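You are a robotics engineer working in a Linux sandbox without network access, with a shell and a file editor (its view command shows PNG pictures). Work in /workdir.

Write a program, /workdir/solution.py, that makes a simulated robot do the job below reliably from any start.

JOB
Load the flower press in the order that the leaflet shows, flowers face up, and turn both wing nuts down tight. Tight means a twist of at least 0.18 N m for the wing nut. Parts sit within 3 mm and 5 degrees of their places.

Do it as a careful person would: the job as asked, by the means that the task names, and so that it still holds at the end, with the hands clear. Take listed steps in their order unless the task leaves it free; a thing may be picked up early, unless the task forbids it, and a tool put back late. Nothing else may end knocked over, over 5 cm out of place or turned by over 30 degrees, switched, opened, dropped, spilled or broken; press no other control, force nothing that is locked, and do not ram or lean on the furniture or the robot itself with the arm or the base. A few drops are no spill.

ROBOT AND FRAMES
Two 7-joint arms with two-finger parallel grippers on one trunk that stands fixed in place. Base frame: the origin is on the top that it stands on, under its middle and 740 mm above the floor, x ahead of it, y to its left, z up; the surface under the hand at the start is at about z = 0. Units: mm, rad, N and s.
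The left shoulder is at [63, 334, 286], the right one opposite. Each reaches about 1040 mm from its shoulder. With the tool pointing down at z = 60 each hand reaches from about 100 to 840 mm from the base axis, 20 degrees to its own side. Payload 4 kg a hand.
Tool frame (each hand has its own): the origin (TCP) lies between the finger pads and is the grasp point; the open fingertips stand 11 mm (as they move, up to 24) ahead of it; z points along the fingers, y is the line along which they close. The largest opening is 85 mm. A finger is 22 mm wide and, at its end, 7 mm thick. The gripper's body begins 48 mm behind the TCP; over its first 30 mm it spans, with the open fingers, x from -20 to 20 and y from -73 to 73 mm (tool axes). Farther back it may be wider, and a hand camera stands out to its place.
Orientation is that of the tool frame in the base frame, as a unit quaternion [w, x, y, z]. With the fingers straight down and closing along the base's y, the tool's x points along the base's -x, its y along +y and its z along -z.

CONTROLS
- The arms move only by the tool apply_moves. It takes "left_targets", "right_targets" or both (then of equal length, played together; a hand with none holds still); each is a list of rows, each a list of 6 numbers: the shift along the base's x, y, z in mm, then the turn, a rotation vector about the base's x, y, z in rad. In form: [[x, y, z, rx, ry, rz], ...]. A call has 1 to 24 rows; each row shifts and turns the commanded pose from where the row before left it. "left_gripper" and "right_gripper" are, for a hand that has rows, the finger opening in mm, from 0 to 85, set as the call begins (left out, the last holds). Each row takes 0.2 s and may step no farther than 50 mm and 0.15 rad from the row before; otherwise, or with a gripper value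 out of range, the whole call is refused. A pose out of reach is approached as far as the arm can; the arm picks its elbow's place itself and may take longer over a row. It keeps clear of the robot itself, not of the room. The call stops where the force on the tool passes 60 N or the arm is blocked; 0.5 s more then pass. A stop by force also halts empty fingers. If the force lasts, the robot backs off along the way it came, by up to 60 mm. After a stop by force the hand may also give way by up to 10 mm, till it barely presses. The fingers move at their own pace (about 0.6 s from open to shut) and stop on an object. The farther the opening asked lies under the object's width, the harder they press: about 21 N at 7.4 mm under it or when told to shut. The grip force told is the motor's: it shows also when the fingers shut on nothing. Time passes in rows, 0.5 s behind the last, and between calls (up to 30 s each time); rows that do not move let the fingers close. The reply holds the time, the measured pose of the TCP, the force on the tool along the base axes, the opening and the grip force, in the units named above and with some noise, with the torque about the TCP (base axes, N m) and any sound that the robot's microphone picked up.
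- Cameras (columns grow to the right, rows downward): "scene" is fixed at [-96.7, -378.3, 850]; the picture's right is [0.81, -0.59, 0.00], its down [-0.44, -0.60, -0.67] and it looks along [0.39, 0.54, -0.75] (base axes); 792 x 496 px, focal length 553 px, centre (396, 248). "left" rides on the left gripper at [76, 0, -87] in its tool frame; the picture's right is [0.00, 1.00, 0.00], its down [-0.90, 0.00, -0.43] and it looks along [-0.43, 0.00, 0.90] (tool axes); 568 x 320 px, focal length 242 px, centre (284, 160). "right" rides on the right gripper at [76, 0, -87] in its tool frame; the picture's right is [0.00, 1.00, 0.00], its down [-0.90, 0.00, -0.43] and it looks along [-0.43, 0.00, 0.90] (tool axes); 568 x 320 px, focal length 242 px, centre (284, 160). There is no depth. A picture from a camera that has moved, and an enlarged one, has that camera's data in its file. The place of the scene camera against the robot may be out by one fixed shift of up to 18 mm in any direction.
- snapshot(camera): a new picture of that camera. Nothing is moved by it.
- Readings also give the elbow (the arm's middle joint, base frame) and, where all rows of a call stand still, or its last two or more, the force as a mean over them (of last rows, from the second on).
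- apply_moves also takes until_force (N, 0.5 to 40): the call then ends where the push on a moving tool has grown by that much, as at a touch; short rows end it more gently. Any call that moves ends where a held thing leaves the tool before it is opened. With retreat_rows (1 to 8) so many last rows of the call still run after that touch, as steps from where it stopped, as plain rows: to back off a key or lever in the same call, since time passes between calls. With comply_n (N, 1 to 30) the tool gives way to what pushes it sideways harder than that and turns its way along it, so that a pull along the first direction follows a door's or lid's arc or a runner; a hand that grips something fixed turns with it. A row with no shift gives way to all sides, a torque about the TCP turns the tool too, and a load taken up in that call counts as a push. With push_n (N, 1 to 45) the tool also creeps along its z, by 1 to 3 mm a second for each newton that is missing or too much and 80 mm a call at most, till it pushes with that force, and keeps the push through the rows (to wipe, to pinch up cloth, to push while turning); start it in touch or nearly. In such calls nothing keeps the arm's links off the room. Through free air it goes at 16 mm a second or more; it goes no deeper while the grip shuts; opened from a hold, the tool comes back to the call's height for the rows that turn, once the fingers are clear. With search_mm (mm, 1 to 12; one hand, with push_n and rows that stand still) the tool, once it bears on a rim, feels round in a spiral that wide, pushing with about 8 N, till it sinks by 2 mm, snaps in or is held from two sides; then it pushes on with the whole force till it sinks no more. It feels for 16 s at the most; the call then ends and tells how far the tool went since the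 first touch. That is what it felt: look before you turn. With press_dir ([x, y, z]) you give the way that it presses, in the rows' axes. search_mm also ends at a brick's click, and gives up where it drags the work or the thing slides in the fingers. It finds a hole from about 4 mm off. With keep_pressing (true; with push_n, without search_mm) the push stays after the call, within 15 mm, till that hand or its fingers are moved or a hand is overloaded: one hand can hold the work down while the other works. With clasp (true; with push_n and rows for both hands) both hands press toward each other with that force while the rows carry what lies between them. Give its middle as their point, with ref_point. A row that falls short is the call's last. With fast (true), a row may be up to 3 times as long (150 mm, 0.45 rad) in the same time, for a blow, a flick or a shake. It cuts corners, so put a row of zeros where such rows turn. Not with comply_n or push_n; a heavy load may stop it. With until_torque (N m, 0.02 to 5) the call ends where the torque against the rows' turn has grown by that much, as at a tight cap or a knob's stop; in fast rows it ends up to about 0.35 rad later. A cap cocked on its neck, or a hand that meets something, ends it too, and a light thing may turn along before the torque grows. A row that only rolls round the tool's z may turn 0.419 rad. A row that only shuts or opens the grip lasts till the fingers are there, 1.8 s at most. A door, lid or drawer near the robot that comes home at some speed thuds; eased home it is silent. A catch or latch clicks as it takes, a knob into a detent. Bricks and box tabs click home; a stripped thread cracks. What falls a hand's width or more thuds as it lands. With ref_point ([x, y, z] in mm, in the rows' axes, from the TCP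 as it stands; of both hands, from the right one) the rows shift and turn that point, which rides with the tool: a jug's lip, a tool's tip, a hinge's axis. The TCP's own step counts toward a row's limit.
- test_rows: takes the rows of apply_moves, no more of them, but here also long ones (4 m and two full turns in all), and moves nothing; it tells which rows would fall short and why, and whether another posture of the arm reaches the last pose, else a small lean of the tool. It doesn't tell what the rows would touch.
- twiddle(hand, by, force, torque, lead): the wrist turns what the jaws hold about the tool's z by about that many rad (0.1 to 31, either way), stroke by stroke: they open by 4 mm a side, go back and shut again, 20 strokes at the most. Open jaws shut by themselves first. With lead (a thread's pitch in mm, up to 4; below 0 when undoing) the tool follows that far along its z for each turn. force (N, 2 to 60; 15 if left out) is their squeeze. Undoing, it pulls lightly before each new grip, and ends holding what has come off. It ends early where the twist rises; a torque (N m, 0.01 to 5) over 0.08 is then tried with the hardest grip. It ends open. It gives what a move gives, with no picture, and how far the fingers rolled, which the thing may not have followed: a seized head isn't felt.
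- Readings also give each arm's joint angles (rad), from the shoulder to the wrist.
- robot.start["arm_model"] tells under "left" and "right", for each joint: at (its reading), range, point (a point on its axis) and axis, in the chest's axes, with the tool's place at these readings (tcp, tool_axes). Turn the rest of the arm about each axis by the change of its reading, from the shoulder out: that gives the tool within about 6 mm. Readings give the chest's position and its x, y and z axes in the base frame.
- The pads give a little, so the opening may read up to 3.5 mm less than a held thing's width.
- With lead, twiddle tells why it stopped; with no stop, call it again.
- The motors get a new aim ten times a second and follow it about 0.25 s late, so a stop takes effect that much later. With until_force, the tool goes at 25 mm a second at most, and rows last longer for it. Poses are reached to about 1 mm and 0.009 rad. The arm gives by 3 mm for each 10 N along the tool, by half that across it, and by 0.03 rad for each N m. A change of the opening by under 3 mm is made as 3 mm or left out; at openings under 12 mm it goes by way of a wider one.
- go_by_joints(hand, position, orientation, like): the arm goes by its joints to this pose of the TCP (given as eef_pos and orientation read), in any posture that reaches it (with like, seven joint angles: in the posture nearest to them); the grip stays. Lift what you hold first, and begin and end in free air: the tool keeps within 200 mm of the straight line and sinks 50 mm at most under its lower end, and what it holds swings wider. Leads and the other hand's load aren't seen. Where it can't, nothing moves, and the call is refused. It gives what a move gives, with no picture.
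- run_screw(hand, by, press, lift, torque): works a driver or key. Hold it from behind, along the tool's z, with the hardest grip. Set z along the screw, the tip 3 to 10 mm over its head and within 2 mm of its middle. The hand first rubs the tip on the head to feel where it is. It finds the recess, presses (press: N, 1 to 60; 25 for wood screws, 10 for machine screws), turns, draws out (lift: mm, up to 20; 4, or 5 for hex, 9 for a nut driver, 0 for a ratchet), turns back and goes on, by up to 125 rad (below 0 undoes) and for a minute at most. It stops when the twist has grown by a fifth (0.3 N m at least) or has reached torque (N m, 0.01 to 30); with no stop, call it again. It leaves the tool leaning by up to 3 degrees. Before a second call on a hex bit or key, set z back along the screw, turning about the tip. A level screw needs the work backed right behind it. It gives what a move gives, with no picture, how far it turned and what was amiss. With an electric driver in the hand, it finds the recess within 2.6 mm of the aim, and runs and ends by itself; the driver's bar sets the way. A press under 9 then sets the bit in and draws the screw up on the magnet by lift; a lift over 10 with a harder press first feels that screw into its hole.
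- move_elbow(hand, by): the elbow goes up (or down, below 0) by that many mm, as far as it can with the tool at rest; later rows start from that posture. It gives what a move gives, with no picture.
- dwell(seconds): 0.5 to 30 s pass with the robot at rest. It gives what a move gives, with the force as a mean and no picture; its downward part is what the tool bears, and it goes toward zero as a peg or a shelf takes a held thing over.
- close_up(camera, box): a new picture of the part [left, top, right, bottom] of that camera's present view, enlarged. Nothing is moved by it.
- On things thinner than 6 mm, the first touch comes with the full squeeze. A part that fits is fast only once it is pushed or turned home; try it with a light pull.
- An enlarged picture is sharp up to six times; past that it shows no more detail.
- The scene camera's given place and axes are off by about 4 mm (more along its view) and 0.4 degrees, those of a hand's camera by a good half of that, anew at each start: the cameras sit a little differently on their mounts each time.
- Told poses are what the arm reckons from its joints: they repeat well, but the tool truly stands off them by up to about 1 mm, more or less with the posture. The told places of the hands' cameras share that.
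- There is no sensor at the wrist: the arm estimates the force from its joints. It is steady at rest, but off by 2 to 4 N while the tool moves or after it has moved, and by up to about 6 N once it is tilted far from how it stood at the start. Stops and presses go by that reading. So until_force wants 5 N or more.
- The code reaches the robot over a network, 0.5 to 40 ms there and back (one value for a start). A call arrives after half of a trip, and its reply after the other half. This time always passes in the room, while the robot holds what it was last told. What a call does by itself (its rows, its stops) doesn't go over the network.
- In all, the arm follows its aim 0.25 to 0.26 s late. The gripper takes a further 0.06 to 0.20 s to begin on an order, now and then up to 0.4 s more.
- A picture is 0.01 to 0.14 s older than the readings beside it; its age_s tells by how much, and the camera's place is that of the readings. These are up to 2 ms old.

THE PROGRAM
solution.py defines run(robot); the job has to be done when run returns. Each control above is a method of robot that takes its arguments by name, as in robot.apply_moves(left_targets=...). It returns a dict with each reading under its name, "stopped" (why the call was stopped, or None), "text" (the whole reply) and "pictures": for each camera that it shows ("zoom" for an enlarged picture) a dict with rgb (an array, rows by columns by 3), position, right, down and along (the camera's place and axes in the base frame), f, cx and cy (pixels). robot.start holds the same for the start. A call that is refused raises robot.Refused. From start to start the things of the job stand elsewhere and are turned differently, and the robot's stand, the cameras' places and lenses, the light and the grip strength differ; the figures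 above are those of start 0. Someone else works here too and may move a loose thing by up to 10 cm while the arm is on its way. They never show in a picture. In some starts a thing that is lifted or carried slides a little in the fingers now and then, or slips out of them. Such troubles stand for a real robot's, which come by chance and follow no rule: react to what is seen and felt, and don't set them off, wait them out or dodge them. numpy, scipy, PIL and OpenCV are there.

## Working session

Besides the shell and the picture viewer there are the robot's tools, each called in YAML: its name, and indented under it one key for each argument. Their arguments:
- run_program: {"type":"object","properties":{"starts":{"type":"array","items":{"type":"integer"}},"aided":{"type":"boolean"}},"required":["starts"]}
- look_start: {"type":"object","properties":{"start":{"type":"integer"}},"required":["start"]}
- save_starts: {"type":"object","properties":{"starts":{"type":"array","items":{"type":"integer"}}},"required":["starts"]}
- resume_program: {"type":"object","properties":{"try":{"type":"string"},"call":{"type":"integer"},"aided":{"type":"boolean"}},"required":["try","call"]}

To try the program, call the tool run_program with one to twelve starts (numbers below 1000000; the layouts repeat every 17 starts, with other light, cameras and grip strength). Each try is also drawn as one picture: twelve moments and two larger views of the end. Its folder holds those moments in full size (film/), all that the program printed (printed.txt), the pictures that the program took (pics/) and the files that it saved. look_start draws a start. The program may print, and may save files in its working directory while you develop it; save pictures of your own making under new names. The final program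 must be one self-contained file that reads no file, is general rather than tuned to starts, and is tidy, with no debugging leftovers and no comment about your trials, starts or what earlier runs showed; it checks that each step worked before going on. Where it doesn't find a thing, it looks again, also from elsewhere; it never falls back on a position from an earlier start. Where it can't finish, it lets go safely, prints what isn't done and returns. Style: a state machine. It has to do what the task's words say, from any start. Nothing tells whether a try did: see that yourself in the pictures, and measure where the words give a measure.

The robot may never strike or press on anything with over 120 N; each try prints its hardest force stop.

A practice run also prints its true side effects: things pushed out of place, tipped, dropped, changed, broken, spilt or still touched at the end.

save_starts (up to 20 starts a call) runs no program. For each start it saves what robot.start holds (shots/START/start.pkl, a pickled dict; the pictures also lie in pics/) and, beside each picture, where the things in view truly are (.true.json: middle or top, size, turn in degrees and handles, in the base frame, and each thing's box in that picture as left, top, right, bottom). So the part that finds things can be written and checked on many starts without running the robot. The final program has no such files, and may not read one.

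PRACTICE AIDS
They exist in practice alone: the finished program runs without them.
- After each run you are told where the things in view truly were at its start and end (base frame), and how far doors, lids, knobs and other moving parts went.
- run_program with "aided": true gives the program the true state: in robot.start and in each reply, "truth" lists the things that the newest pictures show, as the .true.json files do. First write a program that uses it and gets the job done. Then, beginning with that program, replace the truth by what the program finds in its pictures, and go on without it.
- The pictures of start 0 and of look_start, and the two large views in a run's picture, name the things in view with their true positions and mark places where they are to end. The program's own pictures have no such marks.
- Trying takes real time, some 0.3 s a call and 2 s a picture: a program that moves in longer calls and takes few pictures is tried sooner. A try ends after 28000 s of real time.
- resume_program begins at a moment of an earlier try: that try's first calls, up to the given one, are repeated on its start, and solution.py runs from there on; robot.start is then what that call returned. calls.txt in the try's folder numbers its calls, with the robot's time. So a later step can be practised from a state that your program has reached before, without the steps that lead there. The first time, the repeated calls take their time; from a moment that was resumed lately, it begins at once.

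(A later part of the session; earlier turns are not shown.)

```bash
cd /workdir && ls && ls dev && wc -l dev/p*.py
```

```text
__pycache__
dev
dev_bak019
dev_bak020
dev_bak022
dev_bak023
pics
runs
shots
solution.py
start0
w
build.sh
c1.py
c2.py
drop.py
fake.py
kin0.py
last.sh
lib.py
losses.py
mast.py
mont.py
nutlog.py
off.py
p1_base.py
p2_arms.py
p3_kit.py
p4_views.py
p5_find.py
p5b_fit.py
p5c_shape.py
p6_grips.py
p7_bench.py
p8_job.py
plan17.py
recheck.py
rect.py
t1.py
t10.py
t2.py
t3.py
t4.py
t5.py
t6.py
t7.py
t8.py
t9.py
tnut.py
wrap.py
x1.py
x2.py
x3.py
x4.py
x_base.py
  113 dev/p1_base.py
  336 dev/p2_arms.py
   96 dev/p3_kit.py
  139 dev/p4_views.py
  159 dev/p5_find.py
  124 dev/p5b_fit.py
  156 dev/p5c_shape.py
  142 dev/p6_grips.py
  219 dev/p7_bench.py
  605 dev/p8_job.py
   20 dev/plan17.py
 2109 total
```

```bash
cd /workdir && cat dev/build.sh && cat dev/p1_base.py dev/p2_arms.py
```

```text
# build.sh [final | extra dev file]
cd /workdir
if [ "$1" = final ]; then cat dev/p[1-8]*_*.py | grep -v '#DBG$' | sed 's/^\( *\)cost, /\1_, /' > solution.py
else cat dev/p[1-8]*_*.py $1 dev/wrap.py > solution.py; fi
python3 -m py_compile solution.py && wc -l solution.py
"""Load a flower press in the leaflet's order and tighten its two wing nuts.

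The file has five parts: the kit's measures, the arms, the pictures, finding things, and the
state machine that does the job. Lengths are in mm, angles in rad, poses are 4 x 4 matrices.
"""
import collections
import contextlib
import copy
import itertools
from dataclasses import dataclass
from typing import Callable

import cv2
import numpy as np
from scipy.spatial.transform import Rotation


# ---------------------------------------------------------------------------------------------
# Rigid frames
# ---------------------------------------------------------------------------------------------

DOWN = np.diag([1.0, -1.0, -1.0, 1.0])


def shift(x, y, z):
    pose = np.eye(4)
    pose[:3, 3] = x, y, z
    return pose


def turn(x, y, z):
    pose = np.eye(4)
    pose[:3, :3] = cv2.Rodrigues(np.array([x, y, z], float))[0]
    return pose


def nudge(step):
    """The pose of six numbers: a shift, then a rotation vector."""
    return shift(*step[:3]) @ turn(*step[3:])


def grid(*axes):
    """All points that these coordinates make."""
    return np.array(list(itertools.product(*axes)), float)


def inverse(pose):
    result = np.eye(4)
    result[:3, :3] = pose[:3, :3].T
    result[:3, 3] = -pose[:3, :3].T @ pose[:3, 3]
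    return result


def apply(pose, points):
    return np.asarray(points, float) @ pose[:3, :3].T + pose[:3, 3]


def difference(goal, start):
    """The shift and the rotation vector, in base axes, that lead from one pose to another."""
    spin = Rotation.from_matrix(goal[:3, :3] @ start[:3, :3].T).as_rotvec()
    return np.r_[goal[:3, 3] - start[:3, 3], spin]


def moved(pose, step):
    """The pose shifted and turned, in base axes, about its own origin."""
    result = turn(*step[3:]) @ pose
    result[:3, 3] = pose[:3, 3] + step[:3]
    return result


def raised(pose, height):
    return shift(0, 0, height) @ pose


def wrap(angle, period=2 * np.pi):
    return (angle + period / 2) % period - period / 2


def heading(pose):
    """The yaw of a thing that lies about flat, or of a tool that points down or ahead."""
    up = 1 if pose[2, 2] > 0.5 else -1
    return np.arctan2(pose[1, 0] - up * pose[0, 1], pose[0, 0] + up * pose[1, 1])


def tilt(pose):
    return np.arccos(np.clip(pose[2, 2], -1, 1))


def flat_pose(x, y, z, yaw):
    return shift(x, y, z) @ turn(0, 0, yaw)


def tool_pose(x, y, z, yaw, lean=0.0):
    """Fingers down, the camera's side toward yaw; a positive lean lifts the camera."""
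    return flat_pose(x, y, z, yaw) @ DOWN @ turn(0, lean, 0)


def either_way(pose):
    """A part looks and fits the same after half a turn."""
    return [pose, pose @ turn(0, 0, np.pi)]


def aligned(pose, other):
    return max(either_way(pose), key=lambda way: way[:3, 0] @ other[:3, 0])


def first(items):
    return items[0]


class Trouble(Exception):
    """A step did not work, and the state machine has to look at things anew."""


# ---------------------------------------------------------------------------------------------
# The arms
# ---------------------------------------------------------------------------------------------

SIDES = ("left", "right")
FULL_OPENING = 85.0
FINGER_HALF_WIDTH = 11.0
ROW_SHIFT, ROW_TURN, ROW_ROLL = 42.0, 0.14, 0.2
ROWS_PER_CALL, ROWS_PER_LEG = 24, 7
FREE_HEIGHT = 350.0
STILL = [0.0] * 6
TOUCH_FORCE = 6.0
SAG, GIVE_WAY = 0.3, 0.06
ROUGHLY = 45.0

# The hand camera's nominal place on the tool; its axes are the picture's right, down and along.
CAMERA_MOUNT = np.array([[0.0, -0.9021, -0.4314, 76.0],
                         [1.0, 0.0, 0.0, 0.0],
                         [0.0, -0.4314, 0.9021, -87.0],
                         [0.0, 0.0, 0.0, 1.0]])

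# The table's mat lies a little turned against the robot. Walls stand along its right and far edges.
MAT_AXES, MAT_SIZE = turn(0, 0, 0.2), np.array([780.0, 1055.0])
MAT_CORNER = (-40.0, -505.0)

# Where a hand waits, out of the other's way, with its camera over its half of the table.
WAITING = {"left": tool_pose(270, 570, 440, 1.75, 0.0), "right": tool_pose(330, -260, 450, -1.4, 0.2)}


def fingertip(opening):
    """How far the fingertips stand ahead of the TCP; they swing on links of 57 mm."""
    return np.sqrt(57.15 ** 2 - (opening / 2 - 5.2) ** 2) - 32.3


def row_count(step, pace):
    return max(1, int(np.ceil(max(np.linalg.norm(step[:3]) / pace, np.linalg.norm(step[3:]) / ROW_TURN))))


def split(step, pace):
    """Equal rows that make up a step."""
    count = row_count(step, pace)
    return [step / count] * count


def capsule(start, end, radius, count):
    """Balls (x, y, z, radius) along a line."""
    return np.c_[np.linspace(start, end, count), np.full(count, float(radius))]


def gap(balls, others):
    if not len(balls) or not len(others):
        return np.inf
    distance = np.linalg.norm(balls[:, None, :3] - others[None, :, :3], axis=2)
    return (distance - balls[:, None, 3] - others[None, :, 3]).min()


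def hand_balls(opening):
    """The fingers, the gripper, the hand camera and the wrist's housing, in the tool frame."""
    balls = [(0, 0, -68, 36), (0, 0, -105, 42), (0, 0, -145, 42), (84, 0, -102, 26),
             (56, 24, -165, 27), (56, -24, -165, 27)]
    for side in (-1, 1):
        balls += [(0, side * (opening / 2 + 8), 0, 13), (0, side * (opening / 2.4 + 18), -28, 19),
                  (0, side * (opening / 5 + 34), -58, 22)]
    return np.array(balls, float)


MAST = np.vstack([capsule((-8, 0, 5), (-8, 0, 40), 52, 2), capsule((-90, 0, 105), (55, 0, 105), 31, 6),
                  capsule((0, 0, 115), (-190, 0, 900), 22, 22)])


class Arm:
    """One arm: what it can reach, and the moves that it makes."""

    def __init__(self, rig, side):
        self.rig, self.side = rig, side
        model = rig.robot.start["arm_model"][side]
        points = np.array(model["point"]) + rig.reading["chest position"]
        self.sign = -np.sign(model["axis"][0][2])
        self.shoulder = np.r_[points[0, :2], points[1, 2]]
        self.upper = np.linalg.norm(points[3] - points[1])
        self.fore = np.linalg.norm(points[5] - points[3])
        self.wrist_to_tool = np.linalg.norm(np.subtract(model["tcp"], model["point"][5]))
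        self.column = capsule(self.shoulder * [1, 1, 0.1], self.shoulder, 48, 13)
        self.mount = CAMERA_MOUNT
        self.calibrated = False
        self.load = np.zeros((0, 4))

    @property
    def other(self):
        return self.rig.arms[SIDES[self.side == "left"]]

    def read(self, name):
        return self.rig.reading[f"{self.side}_{name}"]

    @property
    def pose(self):
        pose = shift(*self.read("eef_pos"))
        pose[:3, :3] = Rotation.from_quat(np.roll(self.read("orientation"), -1)).as_matrix()
        return pose

    @property
    def opening(self):
        return self.read("opening")

    # What is in reach

    def wrist(self, pose):
        return pose[:3, 3] - pose[:3, 2] * self.wrist_to_tool

    def posture(self, pose):
        """The joint angles and the elbow's place for a pose, with the elbow up."""
        way = self.wrist(pose) - self.shoulder
        bearing, out = np.arctan2(way[1], way[0]), np.hypot(way[0], way[1])
        bend = np.arccos(np.clip((way @ way - self.upper ** 2 - self.fore ** 2) / (2 * self.upper * self.fore), -1, 1))
        lift = np.arctan2(out, way[2]) - np.arctan2(self.fore * np.sin(bend), self.upper + self.fore * np.cos(bend))
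        rest = (turn(0, -lift - bend, 0) @ turn(0, 0, -bearing) @ pose)[:3, :3] * [-1, -1, 1]
        joints = np.array([-self.sign * bearing, lift, 0.0, bend, self.sign * np.arctan2(rest[1, 2], rest[0, 2]),
                           tilt(rest), self.sign * np.arctan2(rest[2, 1], -rest[2, 0])])
        elbow = self.shoulder + self.upper * np.r_[np.sin(lift) * np.array([np.cos(bearing), np.sin(bearing)]),
                                                   np.cos(lift)]
        return joints, elbow

    def limbs(self, pose, elbow):
        wrist = self.wrist(pose)
        return np.vstack([capsule(self.shoulder, elbow, 48, 8), capsule(elbow, wrist, 46, 6),
                          capsule(wrist, apply(pose, (0, 0, -150)), 42, 4)])

    @staticmethod
    def hand(pose, opening, load):
        balls = np.vstack([hand_balls(opening), load])
        return np.c_[apply(pose, balls[:, :3]), balls[:, 3]]

    def body(self, with_hand=True):
        """Balls that cover the arm as it stands now."""
        limbs = np.vstack([self.column, self.limbs(self.pose, np.array(self.read("elbow")))])
        return np.vstack([limbs, self.hand(self.pose, self.opening, self.load)]) if with_hand else limbs[:-4]

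    def waiting_body(self):
        pose = WAITING[self.side]
        balls = np.vstack([self.limbs(pose, self.posture(pose)[1]), self.hand(pose, FULL_OPENING, self.load)])
        return np.vstack([self.column, balls + (0, 0, 0, 15)])

    def strain(self, pose, opening=60.0, load=None):
        """Near 0 for an easy pose; it passes 1 where joints run out or the arm comes too close to something."""
        joints, elbow = self.posture(pose)
        limbs = self.limbs(pose, elbow)
        load = self.load if load is None else load
        hand = self.hand(pose, opening, load)
        other = self.other.waiting_body()
        fixed = np.vstack([MAST, self.rig.furniture, other])
        moving = np.vstack([limbs[2:], hand])
        room = min(gap(moving, fixed), gap(hand, np.vstack([self.column, limbs[:6]])),
                   np.min(self.rig.margins(moving[:, :3])[:, 1:3] - moving[:, 3:]))
        # The robot keeps itself clear of its own body, but not what it carries.
        load_room = gap(hand[len(hand) - len(load):], np.vstack([fixed, self.column]))
        height = (hand[:6, 2] - hand[:6, 3]).min()
        shares = [(abs(joints[0]) - 1.9) / 0.7, (joints[3] - 2.25) / 0.23, (0.9 - joints[3]) / 0.5,
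                  (abs(joints[4]) - 0.8) / 0.9, (0.45 - joints[5]) / 0.33, (joints[5] - 1.8) / 0.19,
                  (abs(joints[6]) - 2.4) / 0.52, (30 - room) / 32, (45 - gap(moving, other)) / 25,
                  (28 - load_room) / 8, (55 - height) / 30]
        return float(np.sum(np.maximum(shares, 0) ** 2))

    # Moves

    def command(self, rows, opening=None, **options):
        """Play rows, in as many calls as they need. Returns why they stopped, or None."""
        if opening is not None:
            options[f"{self.side}_gripper"] = float(opening)
        for index in range(0, len(rows), ROWS_PER_CALL):
            chunk = [[float(value) for value in row] for row in rows[index:index + ROWS_PER_CALL]]
            reply = self.rig.call("apply_moves", **{f"{self.side}_targets": chunk}, **options)
            if reply["stopped"]:
                return reply["stopped"]
        return None

    def check(self, stopped):
        """An empty hand's stop for a lost load only means that its fingers had touched something."""
        if stopped and (len(self.load) or "left the tool" not in stopped):
            raise Trouble(f"the {self.side} hand {stopped.split(';')[0]}")

    def line(self, goal, pace=ROW_SHIFT, opening=None, **options):
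        return self.command(split(difference(goal, self.pose), pace), opening, **options)

    def error(self, goal):
        """How far the tool is off a pose, with a turn counted as the shift it makes 100 mm away."""
        step = difference(goal, self.pose)
        return np.hypot(np.linalg.norm(step[:3]), 100 * np.linalg.norm(step[3:]))

    def reach(self, goal, pace=ROW_SHIFT, opening=None, within=6.0):
        """A straight move through free air that has to arrive, corrected until it is close enough."""
        for _ in range(4):
            self.check(self.line(goal, pace, opening))
            if self.error(goal) < within:
                return
        if self.error(goal) > max(within, 2.5):
            raise Trouble(f"the {self.side} hand falls short by {self.error(goal):.0f} mm")

    def feel_down_to(self, goal, pace=5.0):
        """Go slowly toward a pose until something is touched. Returns the height still missing."""
        self.line(goal, pace, until_force=TOUCH_FORCE)
        return self.pose[2, 3] - goal[2, 3]

    def set_fingers(self, opening):
        self.command([STILL], opening)
        return self.opening

    def roll(self, angle, push=None):
        """Turn the tool about the vertical. Under a push it also gives way to the side force that it feels."""
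        count = int(np.ceil(abs(angle) / ROW_ROLL))
        rows = [[0, 0, 0, 0, 0, angle / count] for _ in range(count)]
        if push:
            give = GIVE_WAY * np.array(self.read("wrist_force")[:2])
            self.check(self.command([[*give, 0, 0, 0, 0]] + rows, push_n=push, keep_pressing=True))
        else:
            self.check(self.command(rows))

    def ease_off(self):
        """Take back a push, so that the tool does not plunge when its fingers open."""
        self.command([[0, 0, np.clip(SAG * self.read("wrist_force")[2], 0.1, 10), 0, 0, 0], STILL])

    def rise_to(self, height):
        pose = self.pose
        if pose[2, 3] < height - 3:
            self.line(raised(pose, height - pose[2, 3]), pace=25.0)

    def raise_elbow(self):
        """Turning the tool swings the elbow aside, where it could meet the leaflet or a wall."""
        for _ in range(2):
            if np.linalg.norm(self.posture(self.pose)[1] - self.read("elbow")) > 55:
                self.rig.call("move_elbow", hand=self.side, by=200.0)

    def arc(self, start, goal, bulge, hump):
        """Poses, a row apart, that swing the wrist round the shoulder and keep the last joint off its stop."""
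        def spread(pose):
            way = self.wrist(pose) - self.shoulder
            bearing, yaw = np.arctan2(way[1], way[0]), heading(pose)
            lean = difference(inverse(tool_pose(0, 0, 0, yaw)) @ pose, np.eye(4))[3:]
            return np.r_[bearing, np.hypot(way[0], way[1]), pose[2, 3], wrap(yaw - bearing), lean]

        def gather(share):
            bearing, out, height, roll, *lean = source + share * (target - source)
            swell = np.sin(np.pi * share)
            pose = tool_pose(0, 0, 0, bearing + roll) @ turn(*lean)
            pose[:2, 3] = (self.shoulder[:2] + (out + bulge * swell) * np.array([np.cos(bearing), np.sin(bearing)])
                           + pose[:2, 2] * self.wrist_to_tool)
            pose[2, 3] = height + hump * swell ** 0.7
            return pose

        source, target = spread(start), spread(goal)
        if abs(source[3]) > 2.2:
            stop = -self.sign * np.sign(self.read("joint angles")[6]) * np.pi
            source[3] = wrap(source[3] - stop) + stop
        count = 1
        while True:
            poses = [gather(share) for share in np.linspace(0, 1, count + 1)]
            excess = max(row_count(difference(b, a), ROW_SHIFT) for a, b in zip(poses, poses[1:]))
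            if excess <= 1:
                return poses[1:]
            count += max(1, count // 5)

    def follow(self, poses, opening):
        """Pass through poses in short calls, with the elbow kept up. Returns how many the tool has kept to."""
        for index in range(0, len(poses), ROWS_PER_LEG):
            self.raise_elbow()
            leg = [self.pose] + poses[index:index + ROWS_PER_LEG]
            rows = [row for a, b in zip(leg, leg[1:]) for row in split(difference(b, a), 1.15 * ROW_SHIFT)]
            self.check(self.command(rows, opening))
            if self.error(leg[-1]) > 60:
                return index
        self.raise_elbow()
        return len(poses)

    def go_by_joints(self, goal):
        quaternion = np.roll(Rotation.from_matrix(goal[:3, :3]).as_quat(), 1)
        try:
            self.rig.call("go_by_joints", hand=self.side, position=goal[:3, 3].tolist(),
                          orientation=quaternion.tolist(), like=self.posture(goal)[0].tolist())
        except self.rig.robot.Refused as refusal:
            raise Trouble(f"the {self.side} hand has no way there: {refusal}") from None

    def route(self, goal):
        """The easiest of a few arcs to a pose above the things on the table, as (cost, poses)."""
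        start, ways = self.pose, []
        ends = max(self.strain(start, self.opening), self.strain(goal, self.opening))
        for bulge, hump in ((0, 0), (0, 70), (70, 0), (-70, 0), (70, 70), (-70, 70), (0, 170), (120, 170), (0, 280)):
            poses = self.arc(start, goal, bulge, hump)
            worst = max(self.strain(pose, self.opening) for pose in poses)
            ways.append((worst + (abs(bulge) + hump) / 500, poses))
            if worst < ends + 0.2:
                break
        return min(ways, key=first)

    def travel(self, goal, opening=None, within=6.0):
        """Go by an arc. Where the arm gets stuck, it comes back the same way and goes by its joints."""
        start, poses = self.pose, self.route(goal)[1]
        passed = self.follow(poses, opening)
        if passed < len(poses):
            self.follow(poses[:passed][::-1] + [start], opening)
            self.rise_to(FREE_HEIGHT)
            self.go_by_joints(raised(goal, max(0, FREE_HEIGHT - goal[2, 3])))
        if self.error(goal) > within:
            self.reach(goal, opening=opening, within=within)

    def withdraw(self):
        goal = WAITING[self.side]
        if self.error(goal) > ROUGHLY:
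            self.rise_to(130)
            self.travel(goal, None if len(self.load) else FULL_OPENING, ROUGHLY)


class Rig:
    """The robot, its newest readings, and what stands in the arms' way."""

    def __init__(self, robot):
        self.robot = robot
        self.reading = robot.start
        self.furniture = np.zeros((0, 4))
        self.mat_corner = np.array(MAT_CORNER)
        self.mat_tones = {}
        self.arms = {side: Arm(self, side) for side in SIDES}

    def margins(self, points):
        """How far points lie inside the mat's near, right, far and left edges."""
        inside = apply(inverse(MAT_AXES), points)[..., :2] - self.mat_corner
        return np.concatenate([inside, MAT_SIZE - inside], axis=-1)

    def on_mat(self, points):
        return self.margins(points).min(axis=-1) > 15

    def call(self, control, **arguments):
        reply = getattr(self.robot, control)(**arguments)
        if "clock" in reply:
            self.reading = reply
        return reply
```

```bash
cd /workdir && cat dev/p3_kit.py dev/p4_views.py dev/p5_find.py
```

```text
# ---------------------------------------------------------------------------------------------
# The kit. A part's frame lies in the middle of its underside, with x along its length.
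# ---------------------------------------------------------------------------------------------

@dataclass(frozen=True)
class Kind:
    name: str
    length: float
    width: float
    height: float
    hole: float = 0.0
    colour: str = ""
    marks: str = ""
    spots: tuple = ()

    @property
    def half(self):
        return np.array([self.length, self.width, self.height]) / 2


BASE = Kind("press base", 204, 80, 16, 0, "orange")
VENT = Kind("vent card", 190, 54, 4, 5.5, "pale")
VIOLET = Kind("violet blotter", 190, 54, 4, 5.5, "pale", "violet", (-44, 0, 44))
FELT = Kind("felt pad", 190, 54, 4, 5.5, "green")
DAISY = Kind("daisy blotter", 190, 54, 4, 5.5, "pink", "pale", (-44, 0, 44))
BOARD = Kind("top board", 204, 58, 12, 5.0, "orange", "pale", (-41, 41))
NUT = Kind("wing nut", 39, 14.8, 9.5, 4.0, "gold")
WINGS = Kind("toppled wing nut", 6, 39, 3.3)
KNOB = Kind("knob", 28, 28, 34)

LAYERS = (VENT, VIOLET, FELT, DAISY, VENT, BOARD)
ENDS = (-1, 1)
POST_X, POST_RADIUS, POST_TOP = 80.0, 4.0, 59.0
STACK_TOP = BASE.height + sum(kind.height for kind in LAYERS)
REST_HEIGHT, LEVEL = 12.0, 0.07
NUT_FLAT, NUT_MIDDLE, WING_TIP, TOPPLED = np.pi / 8, 7.0, 15.5, 2.0
THREAD_PITCH, THREAD_START = 1.25, 55.4


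@dataclass(eq=False)
class Thing:
    kind: Kind
    pose: np.ndarray
    face_up: bool = True
    likeness: float = 1.0

    @property
    def place(self):
        return self.pose[:3, 3]

    @property
    def on_rest(self):
        return self.kind in LAYERS and tilt(self.pose) < LEVEL and abs(self.place[2] - REST_HEIGHT) < 2.5

    @property
    def backed(self):
        """Whether it lies flat on something that leaves the fingertips no room below it."""
        return tilt(self.pose) < LEVEL and not self.on_rest

    def solid(self, margin=0.0):
        """The corners of the thing's box."""
        corners = grid(*[(-half - margin, half + margin) for half in self.kind.half])
        return apply(self.pose, corners + (0, 0, self.kind.height / 2))

    def distance(self, points):
        """From points to the thing's box."""
        inside = apply(inverse(self.pose), points) - (0, 0, self.kind.height / 2)
        return np.linalg.norm(np.maximum(np.abs(inside) - self.kind.half, 0), axis=-1)


def same(thing, other):
    """Whether two sightings are of one thing."""
    way = np.r_[thing.place[:2] - other.place[:2], 0]
    near = np.linalg.norm(way) < 28 if thing.kind is NUT else other.distance(other.place + way) < 20
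    return near and thing.kind.colour == other.kind.colour


# The leaflet's frame lies in the middle of its lower edge, x to the reader's right, y away from them.
LEAFLET_WIDTH, LEAFLET_HEIGHT, LEAFLET_SLOPE = 420.0, 297.0, 1.1


def on_leaflet(across, up, depth=(0,)):
    """Points of the sheet, in the leaflet's frame."""
    return apply(turn(LEAFLET_SLOPE, 0, 0), grid(across, up, depth))


def leaflet_balls(pose):
    points = on_leaflet(np.linspace(-195, 195, 12), np.linspace(12, LEAFLET_HEIGHT - 12, 9), (-8,))
    return np.c_[apply(pose, points), np.full(len(points), 26.0)]


def leaflet_solid(pose):
    sheet = on_leaflet((-LEAFLET_WIDTH / 2 - 8, LEAFLET_WIDTH / 2 + 8), (0, LEAFLET_HEIGHT))
    return apply(pose, np.vstack([sheet, sheet * (1, 1.4, 0)]))


# ---------------------------------------------------------------------------------------------
# Pictures
# ---------------------------------------------------------------------------------------------

# The middle and the spread of each colour's tones (see View.measure_tones).
COLOURS = {"mat": ((0.0, 0.0, -0.1), (0.07, 0.07, 0.45)),
           "pale": ((0.11, -0.18, 0.45), (0.06, 0.07, 0.28)),
           "green": ((-0.26, -0.47, 0.05), (0.10, 0.13, 0.40)),
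           "pink": ((0.48, 0.01, 0.12), (0.12, 0.09, 0.35)),
           "violet": ((0.45, 0.55, -0.5), (0.15, 0.20, 0.35)),
           "orange": ((0.45, -0.52, -0.1), (0.07, 0.10, 0.30)),
           "beech": ((0.28, -0.46, 0.3), (0.05, 0.10, 0.18)),
           "gold": ((0.37, -1.05, -0.3), (0.13, 0.27, 0.55))}
LABEL = {name: number for number, name in enumerate(COLOURS)}
NO_COLOUR, UNSEEN = -1, -2


def finger_solids(opening):
    """Corner points of convex solids that cover the fingers, in the tool frame."""
    pad, tip = opening / 2, fingertip(opening)
    sections = [[(11.5, pad - 0.5, tip), (11.5, pad + 8, tip), (11.5, pad - 0.5, tip - 39)],
                [(9, pad + 4, tip - 4), (9, pad + 15, tip - 9), (13, pad + 23, tip - 40), (13, pad, tip - 38)],
                [(18, pad - 1, tip - 43), (13, pad + 25, tip - 38), (18, 72, -65), (18, 12, -70)],
                [(17, 0, -49), (17, 40, -49), (17, 40, -70), (17, 0, -70)]]
    return [np.array([(way * x, side * y, z) for x, y, z in section for way in (-1, 1)])
            for section in sections for side in (-1, 1)]


class View:
    """A picture, the pose of its camera, and the pixels that the robot hides."""

    def __init__(self, picture, rig, arm=None):
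        self.rig, self.arm, self.focal = rig, arm, picture["f"]
        self.centre = np.array([picture["cx"], picture["cy"]]) - 0.5
        self.rgb = np.asarray(picture["rgb"], np.float32)
        self.size = np.array(self.rgb.shape[1::-1])
        self.told = shift(*picture["position"])
        self.told[:3, :3] = np.c_[picture["right"], picture["down"], picture["along"]]
        self.tool = arm.pose if arm else None
        self.trust = 1.0 if arm else 0.85
        self.free = self.mask(np.vstack([MAST] + [each.body(each is not arm) for each in rig.arms.values()]))
        if arm:
            for solid in finger_solids(arm.opening):
                self.hide(apply(self.tool, solid))
        self.tones = self.measure_tones()
        self.labels = self.name_colours()

    @property
    def pose(self):
        return self.tool @ self.arm.mount if self.arm else self.told

    def project(self, points, pose=None):
        seen = apply(inverse(self.pose if pose is None else pose), points)
        return seen[..., :2] / np.maximum(seen[..., 2:], 1.0) * self.focal + self.centre

    def rays(self, stride):
        """Unit directions of every so many pixels."""
        columns, rows = np.meshgrid(*(np.arange(stride / 2 - 0.5, size, stride) for size in self.size))
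        rays = np.dstack([columns - self.centre[0], rows - self.centre[1], np.full(rows.shape, self.focal)])
        return rays @ self.pose[:3, :3].T / np.linalg.norm(rays, axis=2, keepdims=True)

    def mask(self, balls):
        way = balls[:, :3] - self.pose[:3, 3]
        tangent = np.sum(way ** 2, axis=1) - (balls[:, 3] + 4) ** 2
        hidden = np.any(self.rays(4) @ way[tangent > 0].T > np.sqrt(tangent[tangent > 0]), axis=2)
        return cv2.resize(np.uint8(~hidden), self.size.tolist(), interpolation=cv2.INTER_NEAREST)

    def hide(self, solid):
        """Take the picture of a convex solid out of the usable pixels."""
        outline = cv2.convexHull(np.int32(np.clip(self.project(solid), -9000, 9000).round()))
        cv2.fillConvexPoly(self.free, outline, 0)

    @staticmethod
    def sample(image, pixels):
        flat = np.float32(pixels).reshape(-1, pixels.shape[-2], 2)
        return cv2.remap(image, flat, None, cv2.INTER_LINEAR).reshape(pixels.shape[:-1] + image.shape[2:])

    def shows(self, pixels):
        return self.sample(self.free * 255, pixels) > 250

    def measure_tones(self):
        """Logarithms of red over green, of blue over green and of green, each less that of the table's mat."""
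        logs = np.log(cv2.GaussianBlur(self.rgb, (0, 0), 0.6) + 8)
        tones = np.dstack([logs[..., 0] - logs[..., 1], logs[..., 2] - logs[..., 1], logs[..., 1]])
        rays, eye, memory = self.rays(4), self.pose[:3, 3], self.rig.mat_tones
        pixels = self.project(eye + rays * 100)
        usable = self.rig.on_mat(eye - rays * eye[2] / np.minimum(rays[..., 2:], -0.01)) & self.shows(pixels)
        table = self.sample(tones, pixels)[usable]
        if self.arm not in memory and len(table) > 200:
            by_blueness = table[np.argsort(table[:, 1] - table[:, 0])]
            memory[self.arm] = np.median(by_blueness[int(0.6 * len(table)):int(0.9 * len(table))], axis=0)
        usual = memory.get(self.arm, np.float32([-0.04, 0.1, 4.8]))
        mat = table[np.all(np.abs(table - usual) < (0.06, 0.06, 0.6), axis=1)]
        return tones - (np.median(mat, axis=0) if len(mat) > 200 else usual)

    def name_colours(self):
        """The number of each pixel's nearest colour, or NO_COLOUR."""
        distances = np.array([np.sum(((self.tones - np.float32(middle)) / np.float32(spread)) ** 2, axis=2)
                              for middle, spread in COLOURS.values()])
        labels = np.where(distances.min(axis=0) < 14, distances.argmin(axis=0), NO_COLOUR)
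        labels[self.rgb[..., :2].min(axis=2) > 245] = LABEL["pale"]
        return labels.astype(np.int8)

    def colours_at(self, points):
        """The colour's number at each point, or UNSEEN."""
        pixels = np.rint(self.project(points)).astype(np.int32)
        inside = np.all((pixels >= 0) & (pixels < self.size), axis=-1)
        columns, rows = np.moveaxis(pixels * inside[..., None], -1, 0)
        return np.where(inside & (self.free[rows, columns] > 0), self.labels[rows, columns], UNSEEN)

    def covers(self, thing):
        return np.mean(self.colours_at(apply(thing.pose, border(thing.kind, 0, thing.kind.height))) != UNSEEN) > 0.8

    def without(self, *solids):
        """The same picture, less what these solids hide."""
        view = copy.copy(self)
        view.free = self.free.copy()
        for solid in solids:
            view.hide(solid)
        return view


def look(rig, arm=None):
    """A picture by a hand's camera, or else by the scene camera."""
    camera = arm.side if arm else "scene"
    return View(rig.call("snapshot", camera=camera)["pictures"][camera], rig, arm)


def look_closely(arm, point, size):
    """An enlarged picture, so many mm high, round a point."""
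    lens = arm.rig.robot.start["pictures"][arm.side]
    seen = apply(inverse(arm.pose @ arm.mount), point)
    whole = np.array(np.shape(lens["rgb"])[1::-1])
    half = np.minimum(np.array([1.4, 1.0]) * size / 2 * lens["f"] / max(seen[2], 60), whole / 2)
    middle = np.clip(seen[:2] / max(seen[2], 60) * lens["f"] + (lens["cx"], lens["cy"]), half, whole - half)
    box = [int(edge) for edge in (*middle - half, *middle + half)]
    return View(arm.rig.call("close_up", camera=arm.side, box=box)["pictures"]["zoom"], arm.rig, arm)


# ---------------------------------------------------------------------------------------------
# Finding things by their colours. A pattern is a list of (points, colour, whether it is wanted).
# ---------------------------------------------------------------------------------------------

RASTER = 8


def border(kind, margin, height):
    """Points along a part's outline, a margin outside it."""
    length, width = kind.half[:2] + margin
    return np.vstack([grid(np.linspace(-length, length, 9), (-width, width), (height,)),
                      grid((-length, length), np.linspace(-0.6 * width, 0.6 * width, 4), (height,))])


def petals(kind):
    """Points on each of the flowers, or doilies, that a layer has on its face."""
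    return np.array([grid(np.add(x, (-8, -6, 6, 8)), (-2, 0, 2), (kind.height,)) for x in kind.spots])


def part_pattern(kind):
    """Only its flowers tell the violet blotter from a vent card, and only doilies the top board from the base."""
    pattern = [(np.vstack([border(kind, -4, kind.height), border(kind, -9, kind.height)]), kind.colour, True),
               (border(kind, 7, kind.height), kind.colour, False)]
    if kind is VIOLET:
        pattern.append((np.vstack(petals(VIOLET)), VIOLET.marks, True))
    if kind is BASE:
        pattern.append((np.vstack(petals(BOARD)), BOARD.marks, False))
    return pattern


def press_pattern(top, height):
    """The base, with the upper face of its topmost layer at this height."""
    if top is BASE:
        return part_pattern(BASE)
    rim = [] if top is BOARD else [(border(BASE, -3, BASE.height), "orange", True)]
    return rim + [(np.vstack([border(top, -4, height), border(top, -9, height)]), top.colour, True),
                  (border(BASE, 9, BASE.height), "orange", False)]


def leaflet_pattern():
    edge = np.linspace(-200, 200, 17)
    return [(on_leaflet(edge, (9,)), "pale", True), (grid(edge, (-12,), (0,)), "pale", False),
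            (on_leaflet((-202, 202), (10, 40, 80, 130, 190)), "pale", True),
            (on_leaflet((-224, 224), (2, 10, 18)), "pale", False)]


def likeness(views, pattern, places, height):
    """From 0 to 1, how well the pictures show a pattern at each of the places (x, y, yaw)."""
    cos, sin = np.cos(places[:, 2:]), np.sin(places[:, 2:])
    score = np.ones(len(places))
    for points, colour, wanted in pattern:
        x, y, z = points.T
        world = np.dstack([places[:, :1] + cos * x - sin * y, places[:, 1:2] + sin * x + cos * y,
                           np.broadcast_to(z + height, (len(places), len(z)))])
        labels = np.hstack([view.colours_at(world) for view in views])
        seen = np.sum(labels != UNSEEN, axis=1)
        right = np.sum(labels == LABEL[colour], axis=1)
        right = right if wanted else seen - right
        score *= right / np.maximum(seen, (0.7 if wanted else 0.5) * len(points))
    return score


def search(views, pattern, seeds, yaws, height, count):
    """The best few distinct matches of a pattern, as (likeness, pose)."""
    places = np.c_[np.repeat(seeds, len(yaws), axis=0), np.tile(yaws, len(seeds))]
    scores, found = likeness(views, pattern, places, height), []
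    for _ in range(count if len(places) else 0):
        if scores.max() < 0.2:
            break
        place = places[scores.argmax()]
        scores[np.linalg.norm(places[:, :2] - place[:2], axis=1) < 40] = 0
        for size in (4.0, 2.0, 1.0):
            near = place + grid(*[range(-2, 3)] * 3) * (size, size, size / 100)
            local = likeness(views, pattern, near, height)
            place = near[local > local.max() - 0.02].mean(axis=0)
        found.append((local.max(), flat_pose(place[0], place[1], height, place[2])))
    return sorted(found, key=lambda match: -match[0])


def table_points(height):
    """A raster, along the mat's axes, of all places where the mat can lie."""
    return apply(MAT_AXES, np.dstack(np.meshgrid(np.arange(0, 760, RASTER), np.arange(-760, 600, RASTER), [height])))


def seeds_of(view, colour, height):
    """Places on the mat with a good share of a colour about them."""
    points = table_points(height)
    share = cv2.blur(np.float32(view.colours_at(points) == LABEL[colour]), (7, 7))
    return points[(share > 0.25) & view.rig.on_mat(points)][:, :2]


def find_mat_edge(views):
    """Where the mat's right edge lies across the table; in doubt, nearer to the robot."""
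    points = table_points(0)
    bare = np.any([view.colours_at(points) == LABEL["mat"] for view in views], axis=0)
    count, patches = cv2.connectedComponents(cv2.morphologyEx(np.uint8(bare), cv2.MORPH_OPEN, np.ones((3, 3))))
    if count < 2:
        return 0.0
    across = points[patches == 1 + np.bincount(patches.ravel())[1:].argmax()] @ MAT_AXES[:3, 1]
    return max(across.min(), across.max() - MAT_SIZE[1])


HALF_TURN = np.arange(0, np.pi, np.pi / 24)


def find_leaflet(views):
    seeds = grid(np.arange(300, 740, 16), np.arange(-480, 590, 30))
    matches = search(views, leaflet_pattern(), seeds, np.arange(-2.5, -0.6, 0.08), 0.0, 8)
    return matches[0][1] if matches and matches[0][0] > 0.4 else None


def find_press(view, top, height):
    """The best match of the press, as (likeness, pose)."""
    seeds = seeds_of(view, top.colour, height)
    return (search([view], press_pattern(top, height), seeds, HALF_TURN, 0.0, 3) + [(0.0, None)])[0]


def face_shown(views, kind, pose):
    """Of the flowers that a layer at this pose would show, the share that the pictures do show."""
    if not kind.spots:
        return 1.0
    spots = [spot[spot != UNSEEN] for view in views for spot in view.colours_at(apply(pose, petals(kind)))]
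    return np.mean([np.mean(spot == LABEL[kind.marks]) > 0.2 for spot in spots if len(spot) > 8] or 0.0)


def find_layers(view, height=10.0):
    """The cards and the top board that a picture shows."""
    found = []
    for kind in dict.fromkeys(LAYERS):
        seeds = seeds_of(view, kind.colour, height + kind.height)
        for score, pose in search([view], part_pattern(kind), seeds, HALF_TURN, height, 5 if kind is VENT else 3):
            if score > 0.4 and not (kind is VENT and face_shown([view], VIOLET, pose)):
                found.append(Thing(kind, pose, face_shown([view], kind, pose) > 0, score))
    return found


def gold_patches(view, height):
    """The rays to gold patches that would have about a nut's size at this height."""
    gold = cv2.morphologyEx(np.uint8(view.labels == LABEL["gold"]) & view.free, cv2.MORPH_CLOSE, np.ones((3, 3)))
    _, _, stats, centres = cv2.connectedComponentsWithStats(gold)
    rays = np.c_[(centres[1:] - view.centre) / view.focal, np.ones(len(centres) - 1)] @ view.pose[:3, :3].T
    depths = (height - view.pose[2, 3]) / np.minimum(rays[:, 2], -0.01)
    areas = stats[1:, cv2.CC_STAT_AREA] * (depths / view.focal) ** 2
    return [ray / np.linalg.norm(ray) for area, ray in zip(areas, rays) if 70 < area < 1000]


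def find_nuts(view, height=0.0):
    """The wing nuts that a picture shows, taken to stand at this height."""
    found, eye = [], view.pose[:3, 3]
    for ray in gold_patches(view, height + NUT_MIDDLE):
        place = eye + ray * (height + NUT_MIDDLE - eye[2]) / ray[2]
        core = place + np.vstack([circle(12) * radius for radius in (4, 6, 8)])
        depth = -np.median(view.sample(view.tones, view.project(core))[:, 1])
        score = np.mean(view.colours_at(core) == LABEL["gold"]) * np.clip((depth - 0.35) / 0.25, 0, 1)
        if score > 0.3:
            found.append(Thing(NUT, shift(*place[:2], height), True, score))
    return found
```

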